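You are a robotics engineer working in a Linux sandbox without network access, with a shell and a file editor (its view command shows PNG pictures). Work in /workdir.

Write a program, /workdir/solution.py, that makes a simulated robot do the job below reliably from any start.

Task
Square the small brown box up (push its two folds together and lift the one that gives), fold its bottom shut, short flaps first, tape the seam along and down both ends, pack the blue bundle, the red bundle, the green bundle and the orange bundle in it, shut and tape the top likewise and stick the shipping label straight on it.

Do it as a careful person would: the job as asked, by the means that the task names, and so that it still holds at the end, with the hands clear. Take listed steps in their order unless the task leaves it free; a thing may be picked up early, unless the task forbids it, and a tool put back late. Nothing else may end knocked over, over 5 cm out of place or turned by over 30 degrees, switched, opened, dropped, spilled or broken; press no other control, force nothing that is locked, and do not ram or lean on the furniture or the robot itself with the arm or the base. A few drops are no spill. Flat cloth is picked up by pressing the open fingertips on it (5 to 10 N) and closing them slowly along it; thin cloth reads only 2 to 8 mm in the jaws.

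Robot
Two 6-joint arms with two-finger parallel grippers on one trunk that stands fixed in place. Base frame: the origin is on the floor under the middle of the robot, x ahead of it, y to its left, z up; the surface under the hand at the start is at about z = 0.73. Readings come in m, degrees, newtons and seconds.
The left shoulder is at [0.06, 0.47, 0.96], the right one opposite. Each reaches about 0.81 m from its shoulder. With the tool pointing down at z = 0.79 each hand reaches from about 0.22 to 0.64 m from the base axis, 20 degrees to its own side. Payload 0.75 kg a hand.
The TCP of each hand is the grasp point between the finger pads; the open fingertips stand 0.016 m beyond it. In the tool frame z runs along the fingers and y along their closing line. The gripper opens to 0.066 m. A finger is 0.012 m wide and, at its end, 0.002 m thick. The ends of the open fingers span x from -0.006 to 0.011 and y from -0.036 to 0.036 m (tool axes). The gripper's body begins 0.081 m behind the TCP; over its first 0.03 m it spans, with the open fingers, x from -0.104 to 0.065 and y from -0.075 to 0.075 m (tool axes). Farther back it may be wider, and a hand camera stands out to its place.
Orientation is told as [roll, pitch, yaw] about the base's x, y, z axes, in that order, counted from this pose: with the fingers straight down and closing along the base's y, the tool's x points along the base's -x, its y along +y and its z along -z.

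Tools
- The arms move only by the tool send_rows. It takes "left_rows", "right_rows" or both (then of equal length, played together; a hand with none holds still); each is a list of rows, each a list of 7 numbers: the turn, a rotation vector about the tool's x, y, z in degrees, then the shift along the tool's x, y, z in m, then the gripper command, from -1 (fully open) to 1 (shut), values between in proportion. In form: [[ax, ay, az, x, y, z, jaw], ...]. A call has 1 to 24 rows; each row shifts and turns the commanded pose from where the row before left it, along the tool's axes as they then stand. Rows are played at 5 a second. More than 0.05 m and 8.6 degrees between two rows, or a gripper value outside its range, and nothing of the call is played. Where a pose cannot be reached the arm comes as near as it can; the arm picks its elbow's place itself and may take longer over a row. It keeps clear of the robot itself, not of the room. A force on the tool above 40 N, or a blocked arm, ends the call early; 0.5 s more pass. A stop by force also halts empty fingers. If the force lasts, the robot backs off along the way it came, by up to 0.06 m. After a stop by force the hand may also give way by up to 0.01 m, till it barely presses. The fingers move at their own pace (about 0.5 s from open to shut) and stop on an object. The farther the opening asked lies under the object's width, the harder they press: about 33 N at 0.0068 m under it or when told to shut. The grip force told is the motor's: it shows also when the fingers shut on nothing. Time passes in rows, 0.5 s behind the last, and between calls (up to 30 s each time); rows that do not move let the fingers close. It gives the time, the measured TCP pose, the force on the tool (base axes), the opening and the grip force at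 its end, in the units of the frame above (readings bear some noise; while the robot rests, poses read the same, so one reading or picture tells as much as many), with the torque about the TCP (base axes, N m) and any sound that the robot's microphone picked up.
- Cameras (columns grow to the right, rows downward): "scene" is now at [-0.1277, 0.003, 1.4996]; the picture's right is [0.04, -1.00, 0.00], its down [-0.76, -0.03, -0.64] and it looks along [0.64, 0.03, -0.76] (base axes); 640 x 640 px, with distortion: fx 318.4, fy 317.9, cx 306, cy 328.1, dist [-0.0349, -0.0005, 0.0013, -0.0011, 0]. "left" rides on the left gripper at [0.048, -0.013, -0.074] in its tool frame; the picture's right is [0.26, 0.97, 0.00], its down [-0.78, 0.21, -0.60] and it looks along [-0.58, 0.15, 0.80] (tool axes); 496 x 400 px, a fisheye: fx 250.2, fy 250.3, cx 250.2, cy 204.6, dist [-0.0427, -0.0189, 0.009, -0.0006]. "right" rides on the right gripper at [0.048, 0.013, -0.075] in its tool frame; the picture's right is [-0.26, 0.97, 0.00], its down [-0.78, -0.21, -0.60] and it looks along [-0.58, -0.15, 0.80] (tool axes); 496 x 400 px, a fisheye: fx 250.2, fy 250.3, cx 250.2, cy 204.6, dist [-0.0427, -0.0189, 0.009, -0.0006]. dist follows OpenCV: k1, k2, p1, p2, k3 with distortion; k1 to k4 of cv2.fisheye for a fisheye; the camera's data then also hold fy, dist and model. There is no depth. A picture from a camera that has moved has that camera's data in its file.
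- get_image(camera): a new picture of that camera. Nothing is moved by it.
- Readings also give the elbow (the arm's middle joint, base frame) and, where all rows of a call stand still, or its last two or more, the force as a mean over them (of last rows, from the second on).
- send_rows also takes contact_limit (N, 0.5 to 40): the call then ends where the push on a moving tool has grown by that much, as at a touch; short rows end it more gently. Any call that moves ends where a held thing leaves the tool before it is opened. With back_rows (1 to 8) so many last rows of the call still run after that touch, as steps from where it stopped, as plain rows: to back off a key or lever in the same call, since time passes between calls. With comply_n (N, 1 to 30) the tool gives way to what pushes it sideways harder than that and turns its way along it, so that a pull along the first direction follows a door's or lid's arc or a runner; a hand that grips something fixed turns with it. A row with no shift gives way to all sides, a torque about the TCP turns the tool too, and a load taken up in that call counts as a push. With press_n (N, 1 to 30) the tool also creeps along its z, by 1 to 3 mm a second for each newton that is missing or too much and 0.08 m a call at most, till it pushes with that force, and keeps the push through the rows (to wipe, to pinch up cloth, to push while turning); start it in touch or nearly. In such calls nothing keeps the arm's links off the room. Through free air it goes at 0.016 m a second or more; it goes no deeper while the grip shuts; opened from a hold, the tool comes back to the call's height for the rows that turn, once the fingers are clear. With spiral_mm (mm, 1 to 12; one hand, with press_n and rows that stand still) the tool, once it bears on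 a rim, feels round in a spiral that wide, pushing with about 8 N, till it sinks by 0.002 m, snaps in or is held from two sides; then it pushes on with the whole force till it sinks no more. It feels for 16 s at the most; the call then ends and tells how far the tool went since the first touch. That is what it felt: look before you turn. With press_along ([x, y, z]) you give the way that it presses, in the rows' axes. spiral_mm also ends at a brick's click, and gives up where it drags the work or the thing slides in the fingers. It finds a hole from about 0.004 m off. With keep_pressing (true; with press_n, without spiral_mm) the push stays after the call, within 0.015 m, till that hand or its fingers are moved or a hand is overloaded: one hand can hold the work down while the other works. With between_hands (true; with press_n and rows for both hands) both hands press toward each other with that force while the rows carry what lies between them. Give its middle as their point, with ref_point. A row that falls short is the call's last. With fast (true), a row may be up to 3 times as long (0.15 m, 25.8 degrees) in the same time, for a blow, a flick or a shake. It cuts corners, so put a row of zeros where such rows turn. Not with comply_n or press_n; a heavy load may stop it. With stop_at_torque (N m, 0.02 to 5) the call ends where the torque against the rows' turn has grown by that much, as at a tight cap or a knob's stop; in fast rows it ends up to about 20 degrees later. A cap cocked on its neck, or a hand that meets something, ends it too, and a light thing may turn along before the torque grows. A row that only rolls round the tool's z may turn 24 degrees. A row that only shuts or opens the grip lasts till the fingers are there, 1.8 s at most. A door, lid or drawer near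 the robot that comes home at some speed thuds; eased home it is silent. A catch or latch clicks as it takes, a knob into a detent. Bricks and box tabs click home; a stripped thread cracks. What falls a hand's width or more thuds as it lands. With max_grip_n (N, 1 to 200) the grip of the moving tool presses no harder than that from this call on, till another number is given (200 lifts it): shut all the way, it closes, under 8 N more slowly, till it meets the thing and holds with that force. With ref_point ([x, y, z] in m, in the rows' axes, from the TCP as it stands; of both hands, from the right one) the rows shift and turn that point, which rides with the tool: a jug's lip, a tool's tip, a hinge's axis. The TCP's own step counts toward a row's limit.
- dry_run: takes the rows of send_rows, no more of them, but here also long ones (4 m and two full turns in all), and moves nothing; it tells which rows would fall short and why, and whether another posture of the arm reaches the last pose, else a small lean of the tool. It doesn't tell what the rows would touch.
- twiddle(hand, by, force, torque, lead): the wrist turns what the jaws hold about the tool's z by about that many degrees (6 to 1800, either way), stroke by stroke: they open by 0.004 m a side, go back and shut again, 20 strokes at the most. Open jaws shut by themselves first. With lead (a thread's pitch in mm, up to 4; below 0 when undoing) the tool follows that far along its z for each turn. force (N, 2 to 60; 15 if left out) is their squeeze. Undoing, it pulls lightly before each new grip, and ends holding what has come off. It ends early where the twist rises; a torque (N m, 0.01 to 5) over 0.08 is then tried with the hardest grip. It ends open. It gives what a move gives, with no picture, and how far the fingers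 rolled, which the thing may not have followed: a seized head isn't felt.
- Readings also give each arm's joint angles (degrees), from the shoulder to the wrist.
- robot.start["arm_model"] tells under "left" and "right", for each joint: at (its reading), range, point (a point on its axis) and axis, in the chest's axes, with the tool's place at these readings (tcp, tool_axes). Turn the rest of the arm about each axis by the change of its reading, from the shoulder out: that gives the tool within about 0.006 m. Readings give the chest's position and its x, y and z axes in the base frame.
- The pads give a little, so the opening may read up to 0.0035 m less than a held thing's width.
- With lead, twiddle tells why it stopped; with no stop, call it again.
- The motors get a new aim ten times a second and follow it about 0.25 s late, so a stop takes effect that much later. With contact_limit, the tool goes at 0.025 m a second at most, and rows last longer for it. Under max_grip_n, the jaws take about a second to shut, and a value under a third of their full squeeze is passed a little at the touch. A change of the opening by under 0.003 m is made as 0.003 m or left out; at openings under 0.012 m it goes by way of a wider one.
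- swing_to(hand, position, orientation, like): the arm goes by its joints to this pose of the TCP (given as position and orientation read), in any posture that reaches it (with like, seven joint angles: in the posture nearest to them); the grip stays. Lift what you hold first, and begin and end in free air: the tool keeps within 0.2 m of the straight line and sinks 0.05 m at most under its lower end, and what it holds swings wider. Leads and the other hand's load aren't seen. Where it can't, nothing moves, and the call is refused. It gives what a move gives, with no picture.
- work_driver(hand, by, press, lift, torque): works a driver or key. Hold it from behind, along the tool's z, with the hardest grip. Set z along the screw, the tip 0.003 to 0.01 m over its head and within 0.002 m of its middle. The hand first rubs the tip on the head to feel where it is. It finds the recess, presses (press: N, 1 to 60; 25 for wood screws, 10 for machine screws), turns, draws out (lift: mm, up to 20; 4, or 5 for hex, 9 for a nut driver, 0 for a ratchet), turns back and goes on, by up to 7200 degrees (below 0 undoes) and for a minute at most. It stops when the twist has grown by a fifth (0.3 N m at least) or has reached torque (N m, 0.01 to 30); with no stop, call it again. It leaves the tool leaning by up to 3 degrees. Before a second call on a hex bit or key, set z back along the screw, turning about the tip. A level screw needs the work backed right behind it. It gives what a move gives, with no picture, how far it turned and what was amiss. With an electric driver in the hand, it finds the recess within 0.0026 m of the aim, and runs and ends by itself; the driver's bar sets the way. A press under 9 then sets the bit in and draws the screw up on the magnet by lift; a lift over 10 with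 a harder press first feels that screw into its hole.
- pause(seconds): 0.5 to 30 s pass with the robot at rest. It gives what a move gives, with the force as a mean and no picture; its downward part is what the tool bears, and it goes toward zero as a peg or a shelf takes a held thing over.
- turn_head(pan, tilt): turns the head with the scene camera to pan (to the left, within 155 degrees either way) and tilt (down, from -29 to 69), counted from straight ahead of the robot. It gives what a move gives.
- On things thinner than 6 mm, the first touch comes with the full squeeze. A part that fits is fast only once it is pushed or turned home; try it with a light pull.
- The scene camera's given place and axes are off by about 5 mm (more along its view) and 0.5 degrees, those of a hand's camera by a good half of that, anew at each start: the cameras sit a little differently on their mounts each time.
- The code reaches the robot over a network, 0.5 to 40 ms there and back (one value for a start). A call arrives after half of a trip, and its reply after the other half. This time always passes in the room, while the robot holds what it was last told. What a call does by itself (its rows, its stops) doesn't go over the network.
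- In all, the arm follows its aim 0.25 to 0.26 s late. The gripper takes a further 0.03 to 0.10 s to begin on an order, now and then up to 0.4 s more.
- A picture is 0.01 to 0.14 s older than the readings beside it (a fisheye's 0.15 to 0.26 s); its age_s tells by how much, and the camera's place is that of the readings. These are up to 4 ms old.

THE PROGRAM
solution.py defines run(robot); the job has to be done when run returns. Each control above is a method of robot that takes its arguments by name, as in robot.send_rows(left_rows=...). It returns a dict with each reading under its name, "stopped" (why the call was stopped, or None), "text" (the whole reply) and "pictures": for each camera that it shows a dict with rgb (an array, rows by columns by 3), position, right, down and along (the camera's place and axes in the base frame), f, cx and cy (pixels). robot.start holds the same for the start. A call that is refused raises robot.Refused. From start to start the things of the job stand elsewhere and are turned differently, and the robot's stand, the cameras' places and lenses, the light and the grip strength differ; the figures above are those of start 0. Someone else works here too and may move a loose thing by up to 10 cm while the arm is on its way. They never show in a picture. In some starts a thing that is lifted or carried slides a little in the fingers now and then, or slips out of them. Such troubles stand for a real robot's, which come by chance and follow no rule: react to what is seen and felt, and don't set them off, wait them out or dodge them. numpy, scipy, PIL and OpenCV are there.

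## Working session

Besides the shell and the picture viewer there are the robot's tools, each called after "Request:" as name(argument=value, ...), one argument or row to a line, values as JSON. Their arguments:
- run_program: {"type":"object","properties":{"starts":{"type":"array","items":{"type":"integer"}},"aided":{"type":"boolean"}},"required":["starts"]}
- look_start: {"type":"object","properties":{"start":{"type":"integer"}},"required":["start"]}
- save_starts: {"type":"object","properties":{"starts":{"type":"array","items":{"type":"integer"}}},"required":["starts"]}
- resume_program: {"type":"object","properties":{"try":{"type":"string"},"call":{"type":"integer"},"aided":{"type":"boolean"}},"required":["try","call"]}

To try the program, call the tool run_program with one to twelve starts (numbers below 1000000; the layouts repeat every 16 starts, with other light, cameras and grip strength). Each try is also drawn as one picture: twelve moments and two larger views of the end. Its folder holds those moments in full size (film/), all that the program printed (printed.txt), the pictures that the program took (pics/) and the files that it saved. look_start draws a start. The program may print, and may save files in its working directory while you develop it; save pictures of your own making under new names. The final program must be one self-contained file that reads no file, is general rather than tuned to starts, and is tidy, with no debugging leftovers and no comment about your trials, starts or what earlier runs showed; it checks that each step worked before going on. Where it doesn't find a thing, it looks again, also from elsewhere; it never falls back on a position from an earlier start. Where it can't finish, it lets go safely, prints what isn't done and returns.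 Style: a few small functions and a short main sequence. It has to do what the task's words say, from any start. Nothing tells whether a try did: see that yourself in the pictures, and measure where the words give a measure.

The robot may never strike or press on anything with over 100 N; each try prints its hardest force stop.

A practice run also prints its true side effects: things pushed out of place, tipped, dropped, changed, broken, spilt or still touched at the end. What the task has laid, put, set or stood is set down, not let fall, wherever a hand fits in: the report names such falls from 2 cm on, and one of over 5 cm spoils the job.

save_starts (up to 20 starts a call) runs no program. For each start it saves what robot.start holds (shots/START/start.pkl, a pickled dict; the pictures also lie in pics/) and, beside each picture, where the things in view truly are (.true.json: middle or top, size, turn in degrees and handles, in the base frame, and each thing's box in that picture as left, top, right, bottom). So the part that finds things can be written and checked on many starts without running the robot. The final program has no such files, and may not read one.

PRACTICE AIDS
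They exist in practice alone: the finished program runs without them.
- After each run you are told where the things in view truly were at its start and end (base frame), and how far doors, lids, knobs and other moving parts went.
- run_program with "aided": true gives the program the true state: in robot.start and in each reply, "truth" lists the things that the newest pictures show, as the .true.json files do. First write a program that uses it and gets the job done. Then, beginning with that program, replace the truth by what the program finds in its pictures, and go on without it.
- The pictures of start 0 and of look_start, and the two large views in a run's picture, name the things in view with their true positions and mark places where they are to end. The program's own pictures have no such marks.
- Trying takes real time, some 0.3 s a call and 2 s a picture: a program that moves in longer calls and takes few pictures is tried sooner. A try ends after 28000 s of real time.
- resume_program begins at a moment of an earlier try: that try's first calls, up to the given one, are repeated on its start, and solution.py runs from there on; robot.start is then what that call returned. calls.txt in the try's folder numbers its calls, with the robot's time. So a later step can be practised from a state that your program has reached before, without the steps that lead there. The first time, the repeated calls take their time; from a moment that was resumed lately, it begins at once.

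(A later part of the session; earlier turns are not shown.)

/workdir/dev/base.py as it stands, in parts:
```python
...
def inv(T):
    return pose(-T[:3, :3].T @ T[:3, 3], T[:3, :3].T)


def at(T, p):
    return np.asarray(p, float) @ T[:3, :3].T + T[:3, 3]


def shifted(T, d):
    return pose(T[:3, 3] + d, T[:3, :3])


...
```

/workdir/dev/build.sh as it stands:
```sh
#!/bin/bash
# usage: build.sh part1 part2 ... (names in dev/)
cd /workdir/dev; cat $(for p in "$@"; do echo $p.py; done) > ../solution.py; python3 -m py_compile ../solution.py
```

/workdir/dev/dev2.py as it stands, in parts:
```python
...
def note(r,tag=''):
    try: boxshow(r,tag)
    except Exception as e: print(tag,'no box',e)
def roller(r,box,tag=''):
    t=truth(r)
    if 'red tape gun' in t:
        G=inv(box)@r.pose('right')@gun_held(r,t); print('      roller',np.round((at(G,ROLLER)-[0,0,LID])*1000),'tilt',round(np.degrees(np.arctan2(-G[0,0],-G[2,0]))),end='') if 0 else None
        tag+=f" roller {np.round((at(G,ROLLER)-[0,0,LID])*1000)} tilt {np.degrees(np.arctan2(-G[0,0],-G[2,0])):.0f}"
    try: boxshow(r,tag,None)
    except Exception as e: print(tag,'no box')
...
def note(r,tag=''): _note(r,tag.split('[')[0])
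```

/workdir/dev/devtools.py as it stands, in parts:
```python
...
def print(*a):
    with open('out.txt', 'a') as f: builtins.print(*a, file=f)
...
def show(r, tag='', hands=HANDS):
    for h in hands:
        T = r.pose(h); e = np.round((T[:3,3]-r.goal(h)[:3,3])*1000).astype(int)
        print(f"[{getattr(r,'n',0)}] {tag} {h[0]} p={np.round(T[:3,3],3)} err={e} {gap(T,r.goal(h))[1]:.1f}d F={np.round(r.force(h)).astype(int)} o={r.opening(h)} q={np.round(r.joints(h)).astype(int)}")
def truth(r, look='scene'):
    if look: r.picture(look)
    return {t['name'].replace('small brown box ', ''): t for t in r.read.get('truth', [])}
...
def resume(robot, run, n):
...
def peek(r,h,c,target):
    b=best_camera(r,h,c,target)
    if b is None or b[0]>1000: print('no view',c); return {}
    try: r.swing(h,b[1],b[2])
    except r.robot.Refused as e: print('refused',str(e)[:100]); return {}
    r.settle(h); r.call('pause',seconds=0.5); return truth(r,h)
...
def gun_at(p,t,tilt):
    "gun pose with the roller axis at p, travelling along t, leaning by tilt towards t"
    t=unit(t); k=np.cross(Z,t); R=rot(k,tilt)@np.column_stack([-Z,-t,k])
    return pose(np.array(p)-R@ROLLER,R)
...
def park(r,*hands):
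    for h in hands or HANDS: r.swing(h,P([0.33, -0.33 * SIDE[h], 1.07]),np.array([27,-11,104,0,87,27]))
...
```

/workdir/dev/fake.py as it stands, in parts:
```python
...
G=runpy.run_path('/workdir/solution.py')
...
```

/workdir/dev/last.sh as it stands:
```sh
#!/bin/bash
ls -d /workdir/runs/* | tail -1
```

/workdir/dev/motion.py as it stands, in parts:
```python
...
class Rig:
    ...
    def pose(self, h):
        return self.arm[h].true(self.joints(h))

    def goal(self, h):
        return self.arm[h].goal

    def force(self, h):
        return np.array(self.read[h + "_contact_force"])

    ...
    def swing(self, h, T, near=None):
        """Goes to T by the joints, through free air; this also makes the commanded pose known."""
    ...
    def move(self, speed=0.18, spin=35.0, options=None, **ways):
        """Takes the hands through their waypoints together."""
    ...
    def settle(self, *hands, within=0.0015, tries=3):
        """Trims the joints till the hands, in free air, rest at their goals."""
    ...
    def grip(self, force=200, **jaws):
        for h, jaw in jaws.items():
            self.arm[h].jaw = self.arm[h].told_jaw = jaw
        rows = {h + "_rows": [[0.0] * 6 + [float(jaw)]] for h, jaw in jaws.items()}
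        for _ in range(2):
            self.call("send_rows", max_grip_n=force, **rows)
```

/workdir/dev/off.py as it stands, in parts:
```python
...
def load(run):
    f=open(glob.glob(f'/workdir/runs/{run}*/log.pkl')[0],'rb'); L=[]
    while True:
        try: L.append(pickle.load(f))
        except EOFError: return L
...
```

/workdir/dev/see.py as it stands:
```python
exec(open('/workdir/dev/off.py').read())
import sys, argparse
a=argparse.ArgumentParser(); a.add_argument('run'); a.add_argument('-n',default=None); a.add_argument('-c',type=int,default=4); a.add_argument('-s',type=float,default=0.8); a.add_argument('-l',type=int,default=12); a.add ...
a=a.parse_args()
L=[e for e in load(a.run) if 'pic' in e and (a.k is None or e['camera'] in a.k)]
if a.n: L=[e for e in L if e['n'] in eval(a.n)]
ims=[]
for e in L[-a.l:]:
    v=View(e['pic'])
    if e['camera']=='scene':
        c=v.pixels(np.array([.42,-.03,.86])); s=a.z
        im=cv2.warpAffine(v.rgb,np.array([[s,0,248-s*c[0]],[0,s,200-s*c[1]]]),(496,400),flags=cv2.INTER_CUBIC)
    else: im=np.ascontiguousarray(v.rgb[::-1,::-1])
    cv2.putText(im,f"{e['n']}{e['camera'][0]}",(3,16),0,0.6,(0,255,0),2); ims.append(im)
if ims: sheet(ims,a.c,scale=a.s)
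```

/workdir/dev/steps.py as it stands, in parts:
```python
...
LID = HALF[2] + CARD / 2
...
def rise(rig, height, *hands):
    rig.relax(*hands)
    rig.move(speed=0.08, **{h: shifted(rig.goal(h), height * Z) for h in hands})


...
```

```bash
cd /workdir
cat > dev/e25.py <<'EOF'
def run(robot):
    r = resume(robot,'045',316); H=r.mem['H']; box=r.mem['box']; d=box[:3,0]
    def go(*pts,speed=0.04,load=None):
        if load is not None: r.arm['right'].load=box[:3,:3]@[load[0],0,load[1]]
        r.move(right=[gun_at(box,*p)@inv(H) for p in pts],speed=speed,spin=20); roller(r,box,str(pts[-1])+str(load)+str(np.round(r.force('right'))))
    go((.128,-.055,58)); go((.132,-.055,50)); go((.138,-.055,42),load=(-5,0)); go((.15,-.055,40),load=(0,0)); go((.17,-.045,40)); go((.18,0.03,30))
    rise(r,0.06,'left'); 
    for p in ([-.25,0,.0],[-.2,0,.18]):
        peek(r,'left' if p[0]>0 else 'left',at(box,[0.02,0,.25]),at(box,[0.0,0,LID])); break
EOF
dev/build.sh base motion devtools steps dev2 e25; python3 dev/fake.py 045 316 | tail -20; cat dev/see.sh; cat dev/cam.py
```

```text
dry ok: calls 19 time 14
#!/bin/bash
# see.sh [run] : print out.txt and montage of logged pictures
cd /workdir; D=${1:-$(dev/last.sh)}; cut -c1-200 $D/out.txt; python3 dev/see.py $(basename $D) "${@:2}"


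class View:
    """A picture with its camera."""

    def __init__(self, shot, place=None):
        self.rgb = shot["rgb"]
        self.fisheye = shot["model"] == "fisheye"
        self.K = np.array([[shot["f"], 0, shot["cx"]], [0, shot["fy"], shot["cy"]], [0, 0, 1]])
        self.dist = np.array(shot["dist"], float)
        axes = Rot.from_matrix(np.column_stack([shot["right"], shot["down"], shot["along"]])).as_matrix()
        self.T = pose(shot["position"], axes) if place is None else place

    def pixels(self, points, T=None):
        c = at(inv(self.T if T is None else T), points)
        k = self.dist
        if self.fisheye:
            r = np.hypot(c[..., 0], c[..., 1]) + 1e-12
            t = np.minimum(np.arctan2(r, c[..., 2]), 1.45)
            s = t * (1 + k[0] * t ** 2 + k[1] * t ** 4 + k[2] * t ** 6 + k[3] * t ** 8) / r
            x, y = c[..., 0] * s, c[..., 1] * s
        else:
            depth = np.maximum(c[..., 2], 0.5 * np.hypot(c[..., 0], c[..., 1]))
            u, v = c[..., 0] / depth, c[..., 1] / depth
            r = u * u + v * v
            s = 1 + k[0] * r + k[1] * r * r + k[4] * r ** 3
            x = u * s + 2 * k[2] * u * v + k[3] * (r + 2 * u * u)
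            y = v * s + k[2] * (r + 2 * v * v) + 2 * k[3] * u * v
        return np.stack([x * self.K[0, 0] + self.K[0, 2], y * self.K[1, 1] + self.K[1, 2]], -1)

    def rays(self, pixels):
        undistort = cv2.fisheye.undistortPoints if self.fisheye else cv2.undistortPoints
        flat = undistort(np.asarray(pixels, float).reshape(-1, 1, 2), self.K, self.dist).reshape(-1, 2)
        d = np.column_stack([flat, np.ones(len(flat))]) @ self.T[:3, :3].T
        return d / np.linalg.norm(d, axis=1, keepdims=True)

    def on_plane(self, pixels, point, normal=Z):
        d, o = self.rays(pixels), self.T[:3, 3]
        return o + d * (np.dot(np.asarray(point) - o, normal) / (d @ normal))[:, None]
```

Request:
resume_program(
  try="045_start15",
  call=316,
  aided=true,
)

```text
start 15: the program ran to its end; ended at 333 s after 19 calls; force stops 0; side effects: ship gun is still touched; picture: runs/046_start15/film.png
truly, at the start (base frame, m): small brown box middle [0.446, 0.022, 0.732], turned -90.0 degrees; blue bundle middle [0.291, 0.351, 0.78], turned -101.0 degrees; small brown box inside top [0.391, 0.022, 0.816], turned -90.0 degrees; red bundle middle [0.411, 0.281, 0.78], turned -86.0 degrees; green bundle middle [0.484, 0.33, 0.78], turned -79.0 degrees; orange bundle middle [0.586, 0.354, 0.78], turned 112.0 degrees; shipping label middle [0.521, -0.34, 0.805], turned -90.0 degrees; small brown box left bottom flap middle [0.347, 0.05, 0.739], turned to 0.0 degrees (shut 90.0, open 0.0); small brown box front bottom flap middle [0.343, 0.022, 0.732], turned to 0.0 degrees (shut 90.0, open 0.0); small brown box left wall middle [0.446, 0.05, 0.739], turned to 2.0 degrees (shut 90.0, open 0.0); small brown box back bottom flap middle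 [0.343, -0.142, 0.741], turned to 0.0 degrees (shut 90.0, open 0.0); small brown box back wall middle [0.446, -0.142, 0.741], turned to 178.0 degrees (shut 90.0, open 0.0); small brown box left top flap middle [0.545, 0.05, 0.739], turned to 0.0 degrees (shut 90.0, open 0.0); small brown box front top flap middle [0.549, 0.022, 0.732], turned to 0.0 degrees (shut 90.0, open 0.0); small brown box back top flap middle [0.549, -0.142, 0.741], turned to 0.0 degrees (shut 90.0, open 0.0); leaflet middle [0.735, -0.06, 0.863], turned -90.0 degrees
truly, at the end (base frame, m): small brown box middle [0.334, -0.149, 0.874], turned -38.0 degrees; blue bundle middle [0.291, 0.351, 0.78], turned -101.0 degrees; small brown box inside top [0.386, -0.082, 0.929], turned -38.0 degrees; red bundle middle [0.401, 0.338, 0.78], turned -85.0 degrees; green bundle middle [0.484, 0.33, 0.78], turned -79.0 degrees; orange bundle middle [0.586, 0.354, 0.78], turned 112.0 degrees; shipping label middle [0.521, -0.34, 0.805], turned -90.0 degrees; red tape gun middle [0.229, 0.04, 1.117], turned -35.0 degrees; small brown box front bottom flap middle [0.36, -0.116, 0.934], turned to 90.3 degrees (shut 90.0, open 0.0); small brown box back bottom flap middle [0.417, -0.053, 0.934], turned to 90.3 degrees (shut 90.0, open 0.0); small brown box left bottom flap middle [0.332, -0.043, 0.929], turned to 92.3 degrees (shut 90.0, open 0.0); small brown box right bottom flap middle [0.445, -0.126, 0.93], turned to 91.6 degrees (shut 90.0, open 0.0); small brown box left wall middle [0.3, -0.016, 0.874], turned to 87.7 degrees (shut 90.0, open 0.0); small brown box right wall middle [0.477, -0.153, 0.874], turned to 87.7 degrees (shut 90.0, open 0.0); small brown box front top flap middle [0.335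, -0.148, 0.771], turned to 1.3 degrees (shut 90.0, open 0.0); small brown box left top flap middle [0.3, -0.016, 0.775], turned to 0.0 degrees (shut 90.0, open 0.0)
truly, parts that move: small brown box left bottom flap turns from 90 (shut) to 0 (open) degrees: 0 at the start, 0 to 92.4 on the way, 92.3 at the end; small brown box front bottom flap turns from 90 (shut) to 0 (open) degrees: 0 at the start, 0 to 90.4 on the way, 90.3 at the end; small brown box left wall turns from 90 (shut) to 0 (open) degrees: 2 at the start, 2 to 87.7 on the way, 87.7 at the end; small brown box back bottom flap turns from 90 (shut) to 0 (open) degrees: 0 at the start, 0 to 90.3 on the way, 90.3 at the end; small brown box back wall turns from 90 (shut) to 0 (open) degrees: 178 at the start, 92.3 to 178 on the way, 92.3 at the end; small brown box left top flap turns from 90 (shut) to 0 (open) degrees: 0 at the start, 0 to 0 on the way, 0 at the end; small brown box front top flap turns from 90 (shut) to 0 (open) degrees: 0 at the start, 0 to 1.3 on the way, 1.3 at the end; small brown box back top flap turns from 90 (shut) to 0 (open) degrees: 0 at the start, 0 to 0 on the way, 0 at the end
```

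```bash
cd /workdir; dev/see.sh "" -l 8 -s 0.6 -c 4
```

```text
[318] (0.128, -0.055, 58)None[-5. 17. -6.] roller [114.  -4. -59.] tilt 56 box=[ 0.384 -0.088  0.874] az=140 Z=[ 0.  0. -1.] th=87.7 Bb90 fb90 lb92 lt0 rb92 | l[1 0 2] r[14 -6 -2]
[320] (0.132, -0.055, 50)None[-4. 15. -6.] roller [113.  -5. -58.] tilt 48 box=[ 0.384 -0.088  0.874] az=140 Z=[ 0.  0. -1.] th=87.7 Bb90 fb90 lb92 lt0 rb92 | l[1 0 2] r[18 -7 -1]
   SOUND 321 ['heard: snap']
[322] (0.138, -0.055, 42)(-5, 0)[-0. 13. -3.] roller [116.  -7. -53.] tilt 41 box=[ 0.384 -0.088  0.874] az=140 Z=[ 0.  0. -1.] th=87.7 Bb90 fb90 lb92 lt0 rb92 | l[1 0 2] r[20 -7  2]
[324] (0.15, -0.055, 40)(0, 0)[-0. -2. -8.] roller [147.  -6. -55.] tilt 39 box=[ 0.384 -0.088  0.874] az=140 Z=[ 0.  0. -1.] th=87.7 Bb90 fb90 lb92 lt0 rb92 | l[1 0 2] r[ 3 -2  1]
[326] (0.17, -0.045, 40)None[  1. -12.  -6.] roller [167.  -5. -44.] tilt 39 box=[ 0.384 -0.088  0.874] az=140 Z=[ 0.  0. -1.] th=87.7 Bb90 fb90 lb92 lt0 rb92 | l[1 0 2] r[ 2 -1  2]
[328] (0.18, 0.03, 30)None[-1.  2. -8.] roller [178.  -2.  31.] tilt 29 box=[ 0.384 -0.088  0.874] az=141 Z=[ 0. -0. -1.] th=87.7 Bb90 fb90 lb92 lt0 rb92 | l[1 0 2] r[ 0 -1  3]
```

View /tmp/m.png

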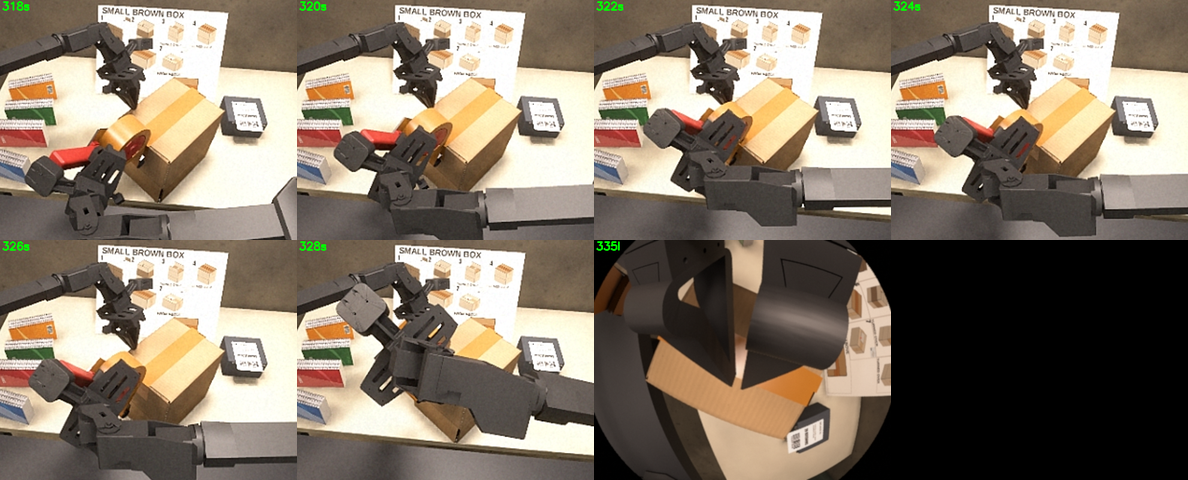

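```bash
cd /workdir
cat > dev/e26.py <<'EOF'
def run(robot):
    r = resume(robot,'046',329); H=r.mem['H']; box=r.mem['box']; G=r.mem['G']
    park(r,'left')
    T=G@inv(H)
    r.move(right=[gun_at(box,.1,.08,0)@inv(H),gun_at(box,-.16,.08,-10)@inv(H),shifted(T,[0.03,0,0.28]),shifted(T,[0,0,0.04])])
    r.settle('right'); print(truth(r,'right').get('red tape gun'))
    for z in (0.015,0.008,0.002,-0.004):
        r.move(right=shifted(T,[0,0,z]),speed=0.03); show(r,str(z),['right']); print(truth(r,'right').get('red tape gun'))
    r.grip(right=-1); r.move(right=T@pose([0,0,-0.07]),speed=0.06); print(truth(r,'right').get('red tape gun'),G)
    r.move(right=shifted(r.goal('right'),[0,0,0.15]))
    peek(r,'right',at(box,[-0.26,0,.12]),at(box,[-0.11,0,0.02]))
    park(r,'right')
    peek(r,'left',at(box,[0.25,0,.14]),at(box,[0.11,0,0.02]))
    park(r,'left'); note(r)
EOF
dev/build.sh base motion devtools steps dev2 e26; python3 dev/fake.py 046 329 | tail -20; grep -n "" runs/046_start15/calls.txt | tail -12 | cut -c1-120
```

```text
LIMIT 2 right [  -5.  -17.  114.   10.   44. -176.]
LIMIT 2 right [  -5.  -17.  114.   10.   44. -177.]
LIMIT 2 right [  -6.  -18.  115.   10.   43. -179.]
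LIMIT 2 right [  -6.  -18.  115.   11.   42. -180.]
LIMIT 2 right [ -6. -18. 116.  11.  42. 178.]
JUMP 2 right [  -6.  -18.  115.   11.   42. -180.] [ -6. -18. 116.  11.  42. 178.]
LIMIT 2 right [ -7. -18. 116.  12.  41. 177.]
LIMIT 2 right [ -7. -19. 117.  12.  41. 175.]
dry ok: calls 36 time 43
324:324 322.1 s get_image
325:325 323.2 s send_rows
326:326 323.2 s get_image
327:327 326.3 s send_rows
328:328 326.3 s get_image
329:329 327.6 s send_rows
330:330 329.8 s swing_to
331:331 330.5 s send_rows
332:332 331.3 s send_rows
333:333 332.0 s send_rows
334:334 333.1 s pause
335:335 333.1 s get_image
```

```bash
cd /workdir; cat dev/e23.py; python3 - <<'EOF'
import re
s=open('dev/e26.py').read()
s=s.replace("""    r.move(right=[gun_at(box,.1,.08,0)@inv(H),gun_at(box,-.16,.08,-10)@inv(H),shifted(T,[0.03,0,0.28]),shifted(T,[0,0,0.04])])
""","""    r.move(right=[gun_at(box,.1,.08,10)@inv(H),gun_at(box,-.16,.08,-10)@inv(H)]); show(r,'',['right'])
    r.swing('right',shifted(T,[0.03,0,0.28]),np.array([0,20,140,160,40,0])); r.move(right=shifted(T,[0,0,0.04]))
""")
open('dev/e26.py','w').write(s)
EOF
dev/build.sh base motion devtools steps dev2 e26; python3 dev/fake.py 046 329 | tail -20
```

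```text
def run(robot):
    r = resume(robot,'042',224); want=pose([0.384,-0.087,0.874],rot(Z,141))
    box=locate(r,want)
    fold(r,box,LONG,dict(left=-1,right=1),LONG_FOLD); r.call('pause',seconds=15); rise(r,0.07,*HANDS); park(r); note(r)
    G,H=take_gun(r); box=locate(r,want)
    pts=[(-.16,0.02,-10),(-.16,-.05,-10),(-.11,0,-10),(0,0,-10),(.1,0,45),(.125,0,64),(.125,-.055,64)]
    r.enter('right',[gun_at(box,*p)@inv(H) for p in pts]); H=gun_held(r,truth(r)); r.mem=dict(G=G,H=H,box=box)
    d=box[:3,0]; way=[tip(at(box,[0.085,0,LID+z]),aim(leaning(d,25),x=d)) for z in (0.08,-0.012)]
    r.grip(left=-1); r.enter('left',way); r.settle('left'); r.move(left=way[1],speed=0.05); note(r)
    def go(*pts,speed=0.04):
        r.move(right=[gun_at(box,*p)@inv(H) for p in pts],speed=speed,spin=20); roller(r,box,str(pts[-1]))
    go((-.15,-.055,-10)); r.settle('right'); go((-.11,-.055,-10)); go((-.11,-.005,-10)); go((-.117,.005,-10),(-.112,.008,-10),(-.10,.006,-10),(-.08,.003,-10),speed=0.02); go((0.0,0.002,-10))
    rise(r,0.06,'left')
    def way(flip,k):
        R=rot(box[:3,1],k)@aim(leaning(-box[:3,1],30),y=flip*box[:3,1])
        return [tip(at(box,[-0.03,-0.06-out,LID+z]),R) for out,z in ((0.03,0.06),(0,0.02),(0,-0.012))]
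    w=easiest('left',(way(f,k) for k in (0,10,20) for f in (-1,1))); print(w[0])
    r.move(left=shifted(r.goal('left'),-0.09*box[:3,1])); r.grip(left=1); r.enter('left',w); r.move(left=w[1:],speed=0.05); note(r)
    go((.05,.002,15)); go((.10,.003,45))
dry ok: calls 36 time 36
```

Request:
resume_program(
  try="046_start15",
  call=329,
  aided=true,
)

```text
start 15: the program ran to its end; ended at 366 s after 35 calls; force stops 0; side effects: none; picture: runs/047_start15/film.png
truly, at the start (base frame, m): small brown box middle [0.446, 0.022, 0.732], turned -90.0 degrees; blue bundle middle [0.291, 0.351, 0.78], turned -101.0 degrees; small brown box inside top [0.391, 0.022, 0.816], turned -90.0 degrees; red bundle middle [0.411, 0.281, 0.78], turned -86.0 degrees; green bundle middle [0.484, 0.33, 0.78], turned -79.0 degrees; orange bundle middle [0.586, 0.354, 0.78], turned 112.0 degrees; shipping label middle [0.521, -0.34, 0.805], turned -90.0 degrees; small brown box left bottom flap middle [0.347, 0.05, 0.739], turned to 0.0 degrees (shut 90.0, open 0.0); small brown box front bottom flap middle [0.343, 0.022, 0.732], turned to 0.0 degrees (shut 90.0, open 0.0); small brown box left wall middle [0.446, 0.05, 0.739], turned to 2.0 degrees (shut 90.0, open 0.0); small brown box back bottom flap middle [0.343, -0.142, 0.741], turned to 0.0 degrees (shut 90.0, open 0.0); small brown box back wall middle [0.446, -0.142, 0.741], turned to 178.0 degrees (shut 90.0, open 0.0); small brown box left top flap middle [0.545, 0.05, 0.739], turned to 0.0 degrees (shut 90.0, open 0.0); small brown box front top flap middle [0.549, 0.022, 0.732], turned to 0.0 degrees (shut 90.0, open 0.0); small brown box back top flap middle [0.549, -0.142, 0.741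], turned to 0.0 degrees (shut 90.0, open 0.0); leaflet middle [0.735, -0.06, 0.863], turned -90.0 degrees
truly, at the end (base frame, m): small brown box middle [0.334, -0.149, 0.874], turned -38.0 degrees; blue bundle middle [0.291, 0.351, 0.78], turned -101.0 degrees; small brown box inside top [0.386, -0.082, 0.929], turned -38.0 degrees; red bundle middle [0.401, 0.338, 0.78], turned -85.0 degrees; green bundle middle [0.484, 0.33, 0.78], turned -79.0 degrees; orange bundle middle [0.586, 0.354, 0.78], turned 112.0 degrees; shipping label middle [0.521, -0.34, 0.805], turned -90.0 degrees; small brown box front bottom flap middle [0.36, -0.116, 0.934], turned to 90.3 degrees (shut 90.0, open 0.0); small brown box left bottom flap middle [0.332, -0.043, 0.929], turned to 92.3 degrees (shut 90.0, open 0.0); small brown box back bottom flap middle [0.417, -0.053, 0.934], turned to 90.3 degrees (shut 90.0, open 0.0); small brown box front top flap middle [0.335, -0.148, 0.771], turned to 1.3 degrees (shut 90.0, open 0.0); label feeder middle [0.547, -0.34, 0.767], turned -90.0 degrees; small brown box left wall middle [0.3, -0.016, 0.874], turned to 87.7 degrees (shut 90.0, open 0.0); small brown box right top flap middle [0.477, -0.153, 0.775], turned to -0.0 degrees (shut 90.0, open 0.0); red tape gun middle [0.465, -0.488, 0.759], turned 2.0 degrees; small brown box left top flap middle [0.3, -0.016, 0.775], turned to 0.0 degrees (shut 90.0, open 0.0)
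truly, parts that move: small brown box left bottom flap turns from 90 (shut) to 0 (open) degrees: 0 at the start, 0 to 92.4 on the way, 92.3 at the end; small brown box front bottom flap turns from 90 (shut) to 0 (open) degrees: 0 at the start, 0 to 90.3 on the way, 90.3 at the end; small brown box left wall turns from 90 (shut) to 0 (open) degrees: 2 at the start, 2 to 87.7 on the way, 87.7 at the end; small brown box back bottom flap turns from 90 (shut) to 0 (open) degrees: 0 at the start, 0 to 90.3 on the way, 90.3 at the end; small brown box back wall turns from 90 (shut) to 0 (open) degrees: 178 at the start, 92.3 to 178 on the way, 92.3 at the end; small brown box left top flap turns from 90 (shut) to 0 (open) degrees: 0 at the start, 0 to 0 on the way, 0 at the end; small brown box front top flap turns from 90 (shut) to 0 (open) degrees: 0 at the start, 0 to 1.3 on the way, 1.3 at the end; small brown box back top flap turns from 90 (shut) to 0 (open) degrees: 0 at the start, 0 to 0.9 on the way, 0.9 at the end
```

```bash
cd /workdir; dev/see.sh "" -l 4 -s 1 -c 2
```

```text
[331]  r p=[ 0.558 -0.238  1.192] err=[ 2 -6  2] 1.1d F=[-13  -3 -12] o=0.0217 q=[ 14  19  51  32  75 -29]
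{'name': 'red tape gun', 'centre': [0.46, -0.485, 0.803], 'size': [0.307, 0.125, 0.058], 'yaw': 4.0, 'tilt': 4, 'foot_top_z': [0.764, 0.842], 'handles': [[0.368, -0.509, 0.807]]}
[338] 0.015 r p=[ 0.411 -0.512  0.776] err=[1 1 1] 0.3d F=[-3  1  1] o=0.0217 q=[-15  22 148 156  35   6]
{'name': 'red tape gun', 'centre': [0.46, -0.487, 0.78], 'size': [0.307, 0.125, 0.058], 'yaw': 3.0, 'tilt': 4, 'foot_top_z': [0.741, 0.819], 'handles': [[0.367, -0.509, 0.783]]}
[340] 0.008 r p=[ 0.412 -0.513  0.769] err=[3 1 1] 0.3d F=[-4  1  2] o=0.0217 q=[-15  24 148 157  36   5]
{'name': 'red tape gun', 'centre': [0.461, -0.487, 0.773], 'size': [0.307, 0.125, 0.058], 'yaw': 3.0, 'tilt': 4, 'foot_top_z': [0.734, 0.811], 'handles': [[0.369, -0.51, 0.776]]}
[342] 0.002 r p=[ 0.411 -0.512  0.764] err=[2 1 2] 0.4d F=[-3  0  2] o=0.0217 q=[-15  25 148 157  38   4]
{'name': 'red tape gun', 'centre': [0.46, -0.487, 0.768], 'size': [0.307, 0.125, 0.058], 'yaw': 3.0, 'tilt': 4, 'foot_top_z': [0.729, 0.806], 'handles': [[0.368, -0.509, 0.771]]}
[344] -0.004 r p=[ 0.414 -0.512  0.761] err=[5 1 5] 1.2d F=[-3  1  4] o=0.0217 q=[-15  27 147 158  39   3]
{'name': 'red tape gun', 'centre': [0.463, -0.487, 0.765], 'size': [0.307, 0.125, 0.058], 'yaw': 3.0, 'tilt': 3, 'foot_top_z': [0.729, 0.801], 'handles': [[0.371, -0.509, 0.767]]}
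{'name': 'red tape gun', 'centre': [0.465, -0.488, 0.759], 'size': [0.307, 0.125, 0.058], 'yaw': 2.0, 'tilt': 0, 'foot_top_z': [0.73, 0.788], 'handles': [[0.372, -0.51, 0.759]]} [[ 0.9962 -0.0872  0. 
 [ 0.0872  0.9962  0.     -0.493 ]
 [ 0.      0.      1.      0.759 ]
 [ 0.      0.      0.      1.    ]]
[364]  box=[ 0.388 -0.084  0.874] az=142 Z=[ 0. -0. -1.] th=87.7 Bb90 fb90 ft1 lb92 rb92 rt0 | l[0 1 0] r[0 0 0]
```

View /tmp/m.png

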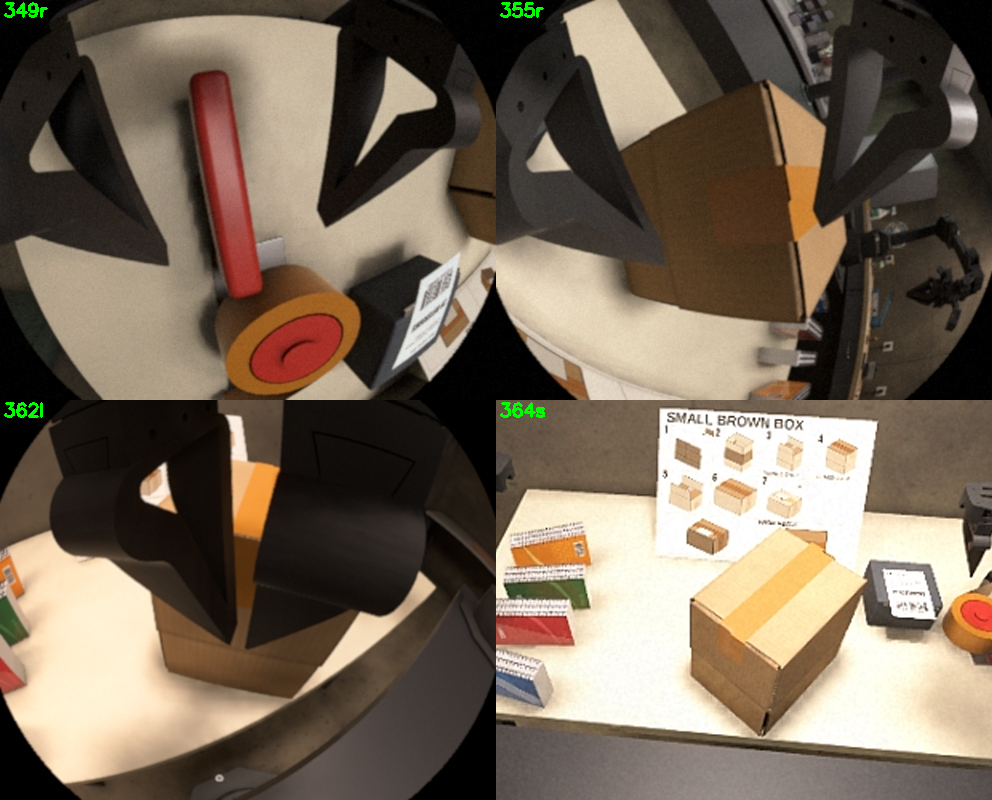

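```bash
cd /workdir; python3 - <<'EOF'
import pickle,cv2,numpy as np
f=open('runs/047_start15/log.pkl','rb'); es=[]
while True:
    try: es.append(pickle.load(f))
    except EOFError: break
e=[e for e in es if e['n']==364][0]
im=e['pic']['rgb'][...,::-1]
a=cv2.resize(im[150:430,220:480],None,fx=3,fy=3,interpolation=cv2.INTER_CUBIC)
b=cv2.resize(im[0:190,190:490],None,fx=3,fy=3,interpolation=cv2.INTER_CUBIC)
H=max(a.shape[0],b.shape[0]); pad=lambda x:np.pad(x,((0,H-x.shape[0]),(0,0),(0,0)))
cv2.imwrite('/tmp/m.png',np.hstack([pad(a),pad(b)]))
EOF
```

```text
(no output)
```

View /tmp/m.png

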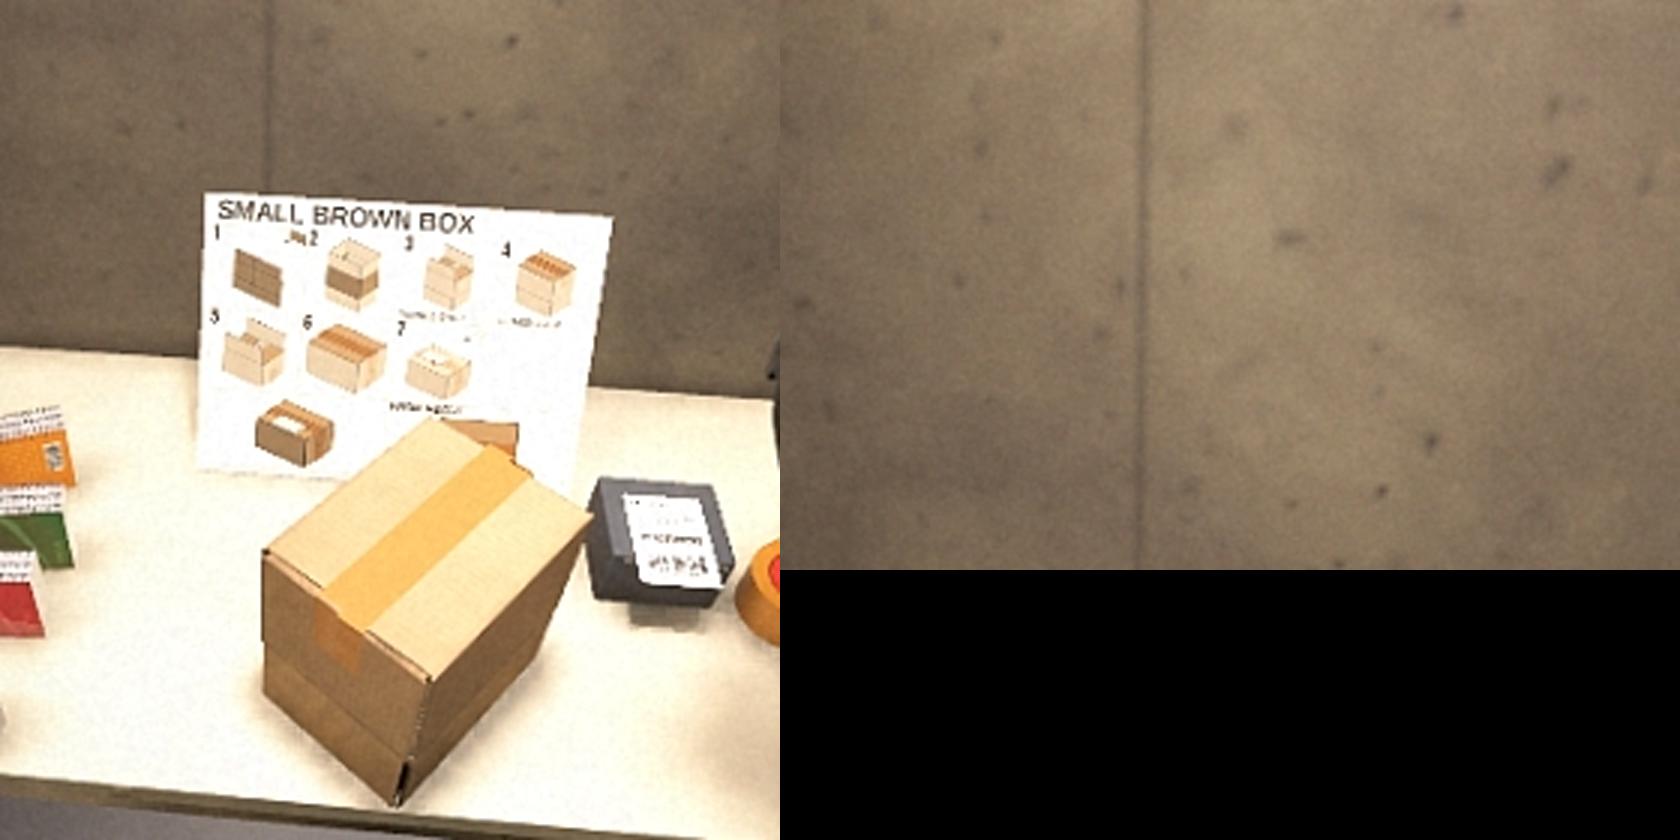

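```bash
cd /workdir
cat dev/turn_ok.py; cat dev/e12.py; cat dev/fake.py
```

```text
def pinch(h,rel):
    return pose([-SIDE[h]*0.11175,0,-0.139+0.016],rot(X,rel)@np.column_stack([-Y,X,Z]))
def tilted(xe,y,tilt,lift=0,yaw=0):
    R=rot(Y,tilt)@np.column_stack([Y,Z,X]); T=pose(np.array([xe,y,TABLE+lift])-R@[0,-0.086,0.143],R)
    return pose(T[:3,3],rot(Z,yaw)@R)
def push(B,kind,side,end,ang,lean,flip,out=0.06,hinge=0.0):
    n=side*B[:3,kind]; R=aim(-n*np.sin(np.radians(lean))-Z*np.cos(np.radians(lean)),x=-n*flip)
    return tip(at(B,flap_point(kind,side,end,ang,out,hinge)),R)
def fold(r,B,kind,end,steps,sides):
    ways={}
    for h in HANDS:
        def way(flip):
            w=[push(B,kind,sides[h],end,a,l,flip) for a,l in steps]; n=sides[h]*B[:3,kind]
            return [shifted(w[0],0.03*n+0.05*Z),shifted(w[0],0.02*n)]+w
        ways[h]=max((way(f) for f in (1,-1)),key=lambda w:min(branch(h,w)[0],10))
        r.enter(h,ways[h]); show(r,'',[h])
    r.move(**{h:w[1] for h,w in ways.items()})
    for i in range(2,len(steps)+2):
        r.move(speed=0.06,**{h:w[i] for h,w in ways.items()}); boxshow(r,str(steps[i-2]))
    return ways
def run(robot):
    r = resume(robot,'015',138)
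    B,th,t=boxshow(r)
    for h in HANDS: r.arm[h].jaw=-1
    G={h:pinch(h,45) for h in HANDS}
    r.move(right=shifted(r.goal('right'),[0,-0.12,0.03]))
    for h in HANDS:
        r.enter(h,[shifted(B@G[h],[-0.07,0,0.12]),B@G[h]])
    r.move(**{h:B@G[h]@pose([0,0,-0.08]) for h in HANDS}); r.move(speed=0.06,**{h:B@G[h] for h in HANDS})
    r.grip(left=1,right=1); show(r); boxshow(r,'pinched')
    M=tilted(0.48,-0.02,45)
    carry(r,B,[shifted(B,[0,0,0.01]),tilted(0.54,-0.02,22,0.01),tilted(0.48,-0.02,45,0.01),M],G,speed=0.12); boxshow(r,'half')
    for h in HANDS:
        r.grip(**{h:0.3}); G[h]=pinch(h,-10); r.move(**{h:M@G[h]}); r.grip(**{h:1}); boxshow(r,'regrip')
    E=tilted(0.284,-0.05,90,0,45)
    carry(r,M,[shifted(M,[0,0,0.01]),tilted(0.38,-0.03,68,0.01),tilted(0.284,-0.04,90,0.012),shifted(E,[0,0,0.012]),E],G,speed=0.12); boxshow(r,'down'); show(r)
    r.grip(left=0,right=0); r.move(**{h:shifted(r.goal(h)@pose([0,0,-0.01]),[0,0,0.035]) for h in HANDS})
    r.move(**{h:P([0.33, -0.33 * SIDE[h], 1.07]) for h in HANDS}); r.grip(left=1,right=1)
    B,th,t=boxshow(r,'free')
    w=fold(r,B,SHORT,-1,[(0,45),(30,45),(60,45),(90,40),(115,30),(135,20)],{'left':1,'right':-1})
    r.move(speed=0.08,**{h:[w[h][-2],w[h][-3],w[h][0]] for h in HANDS}); B,th,t=boxshow(r,'free')
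def pinch(h,rel):
    return pose([-SIDE[h]*0.11175,0,-0.139+0.016],rot(X,rel)@np.column_stack([-Y,X,Z]))
def tilted(xe,y,tilt,lift=0,yaw=0):
    R=rot(Y,tilt)@np.column_stack([Y,Z,X]); T=pose(np.array([xe,y,TABLE+lift])-R@[0,-0.086,0.143],R)
    return pose(T[:3,3],rot(Z,yaw)@R)
def push(B,kind,side,end,ang,lean,flip,out=0.06,hinge=0.0):
    n=side*B[:3,kind]; R=aim(-n*np.sin(np.radians(lean))-Z*np.cos(np.radians(lean)),x=-n*flip)
    return tip(at(B,flap_point(kind,side,end,ang,out,hinge)),R)
def fold(r,B,kind,end,steps,sides):
    ways={}
    for h in HANDS:
        def way(flip):
            w=[push(B,kind,sides[h],end,a,l,flip) for a,l in steps]; n=sides[h]*B[:3,kind]
            return [shifted(w[0],0.03*n+0.05*Z),shifted(w[0],0.02*n)]+w
        ways[h]=max((way(f) for f in (1,-1)),key=lambda w:min(branch(h,w)[0],10))
        r.enter(h,ways[h]); show(r,'',[h])
    r.move(**{h:w[1] for h,w in ways.items()})
    for i in range(2,len(steps)+2):
        r.move(speed=0.06,**{h:w[i] for h,w in ways.items()}); boxshow(r,str(steps[i-2]))
    return ways
def run(robot):
    r = resume(robot,'015',138)
    B,th,t=boxshow(r)
    for h in HANDS: r.arm[h].jaw=-1
    G={h:pinch(h,45) for h in HANDS}
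    r.move(right=shifted(r.goal('right'),[0,-0.12,0.03]))
    for h in HANDS:
        r.enter(h,[shifted(B@G[h],[-0.07,0,0.12]),B@G[h]])
    r.move(**{h:B@G[h]@pose([0,0,-0.08]) for h in HANDS}); r.move(speed=0.06,**{h:B@G[h] for h in HANDS})
    r.grip(left=1,right=1); show(r); boxshow(r,'pinched')
    M=tilted(0.48,-0.02,45)
    carry(r,B,[shifted(B,[0,0,0.01]),tilted(0.54,-0.02,22,0.01),tilted(0.48,-0.02,45,0.01),M],G,speed=0.12); boxshow(r,'half')
    for h in HANDS:
        r.grip(**{h:0.3}); G[h]=pinch(h,-10); r.move(**{h:M@G[h]}); r.grip(**{h:1}); boxshow(r,'regrip')
    E=tilted(0.284,-0.05,90,0,45)
    carry(r,M,[shifted(M,[0,0,0.01]),tilted(0.38,-0.03,68,0.01),tilted(0.284,-0.04,90,0.012),shifted(E,[0,0,0.012]),E],G,speed=0.12); boxshow(r,'down'); show(r)
    r.grip(left=0,right=0); r.move(**{h:shifted(r.goal(h)@pose([0,0,-0.01]),[0,0,0.035]) for h in HANDS})
    r.move(**{h:P([0.33, -0.33 * SIDE[h], 1.07]) for h in HANDS}); r.grip(left=1,right=1)
    B,th,t=boxshow(r,'free')
    w=fold(r,B,SHORT,-1,[(0,45),(30,45),(60,45),(90,40),(115,30),(135,20)],{'left':1,'right':-1})
    r.move(speed=0.08,**{h:[w[h][-2],w[h][-3],w[h][0]] for h in HANDS}); B,th,t=boxshow(r,'free')
# kinematic dry run of solution.py: python3 dev/fake.py [run n | start]
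import sys, os, pickle, glob, runpy, copy, numpy as np
os.makedirs('/tmp/fake',exist_ok=True); os.chdir('/tmp/fake')
for f in ('out.txt','log.pkl'):
    if os.path.exists(f): os.remove(f)
G=runpy.run_path('/workdir/solution.py')
class Fake:
    class Refused(Exception): pass
    def __init__(s):
        if len(sys.argv)>2:
            f=open(glob.glob(f'/workdir/runs/{sys.argv[1]}*/log.pkl')[0],'rb'); s.pics={}; seen={'red tape gun':dict(name='red tape gun',centre=[.45,-.493,.759],yaw=5,tilt=0,handles=[[.36,-.5,.759]])}
            while True:
                e=pickle.load(f)
                if 'pic' in e: s.pics[e['camera']]=e['pic']
                for t in e['read'].get('truth',[]):
                    if 'box' not in t['name']: seen[t['name']]=t
                if e['n']==int(sys.argv[2]): break
            s.start=dict(e['read']); s.start['truth']=[t for t in s.start['truth'] if 'box' in t['name']]+list(seen.values()); s.T={h:e['arm'][h]['told'] for h in G['HANDS']}
            s.pics={**pickle.load(open('/workdir/shots/1/start.pkl','rb'))['pictures'],**s.pics}
        else:
            import json
            s.start=pickle.load(open(f'/workdir/shots/{sys.argv[1]}/start.pkl','rb')); s.pics=s.start['pictures']
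            d=json.load(open(glob.glob(f'/workdir/shots/{sys.argv[1]}/pics/*scene.true.json')[0])); s.start['truth']=d if isinstance(d,list) else d['things']
            s.T={h:G['pose'](s.start[h+'_position'],G['rpy'](s.start[h+'_orientation'])) for h in G['HANDS']}
        s.r=dict(s.start); s.t=0; s.calls=0
    def out(s):
        s.calls+=1
        for h,T in s.T.items():
            s.r[h+'_position']=T[:3,3].tolist(); s.r[h+'_orientation']=G['angles'](T[:3,:3]).tolist()
        return {**s.r,'stopped':None,'text':'','pictures':s.pics}
    def joints(s,h,near):
        P=G['postures'](h,s.T[h])
        if not P: print('UNREACHABLE',s.calls,h,s.T[h][:3,3]); return
        q=min(P,key=lambda q:np.abs(q-near).sum()); L=G['LIMITS']
        if (q<L[:,0]).any() or (q>L[:,1]).any(): print('LIMIT',s.calls,h,np.round(q))
        s.r[h+'_joint angles']=np.insert(q,2,0).tolist(); return q
    def send_rows(s,**a):
        for h in s.T:
            for row in a.get(h+'_rows',[]):
                if np.linalg.norm(row[:3])>8.6 and not (abs(row[0])+abs(row[1])<1e-6) or np.linalg.norm(row[3:6])>0.05: print('LONG ROW',s.calls,h,np.round(row,3))
                s.T[h]=s.T[h]@G['pose'](row[3:6],G['Rot'].from_rotvec(np.radians(row[:3])).as_matrix())
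                q0=np.delete(s.r[h+'_joint angles'],2); q=s.joints(h,q0)
                if q is not None and np.abs(q-q0).max()>25: print('JUMP',s.calls,h,np.round(q0),np.round(q))
                s.r[h+'_opening']=0.033*(1-row[6])
        s.t+=0.5+0.2*max(len(a.get(h+'_rows',[])) for h in s.T)
        return s.out()
    def swing_to(s,hand,position,orientation,like):
        s.T[hand]=G['pose'](position,G['rpy'](orientation)); s.joints(hand,np.delete(like,2)); s.t+=2; return s.out()
    def get_image(s,camera): return s.out()
    def dry_run(s,**a): return {'text':'','stopped':None}
    def pause(s,seconds): s.t+=seconds; return s.out()
    def turn_head(s,pan,tilt): return s.out()
f=Fake(); G['run'](f); print('dry ok: calls',f.calls,'time',round(f.t))
```

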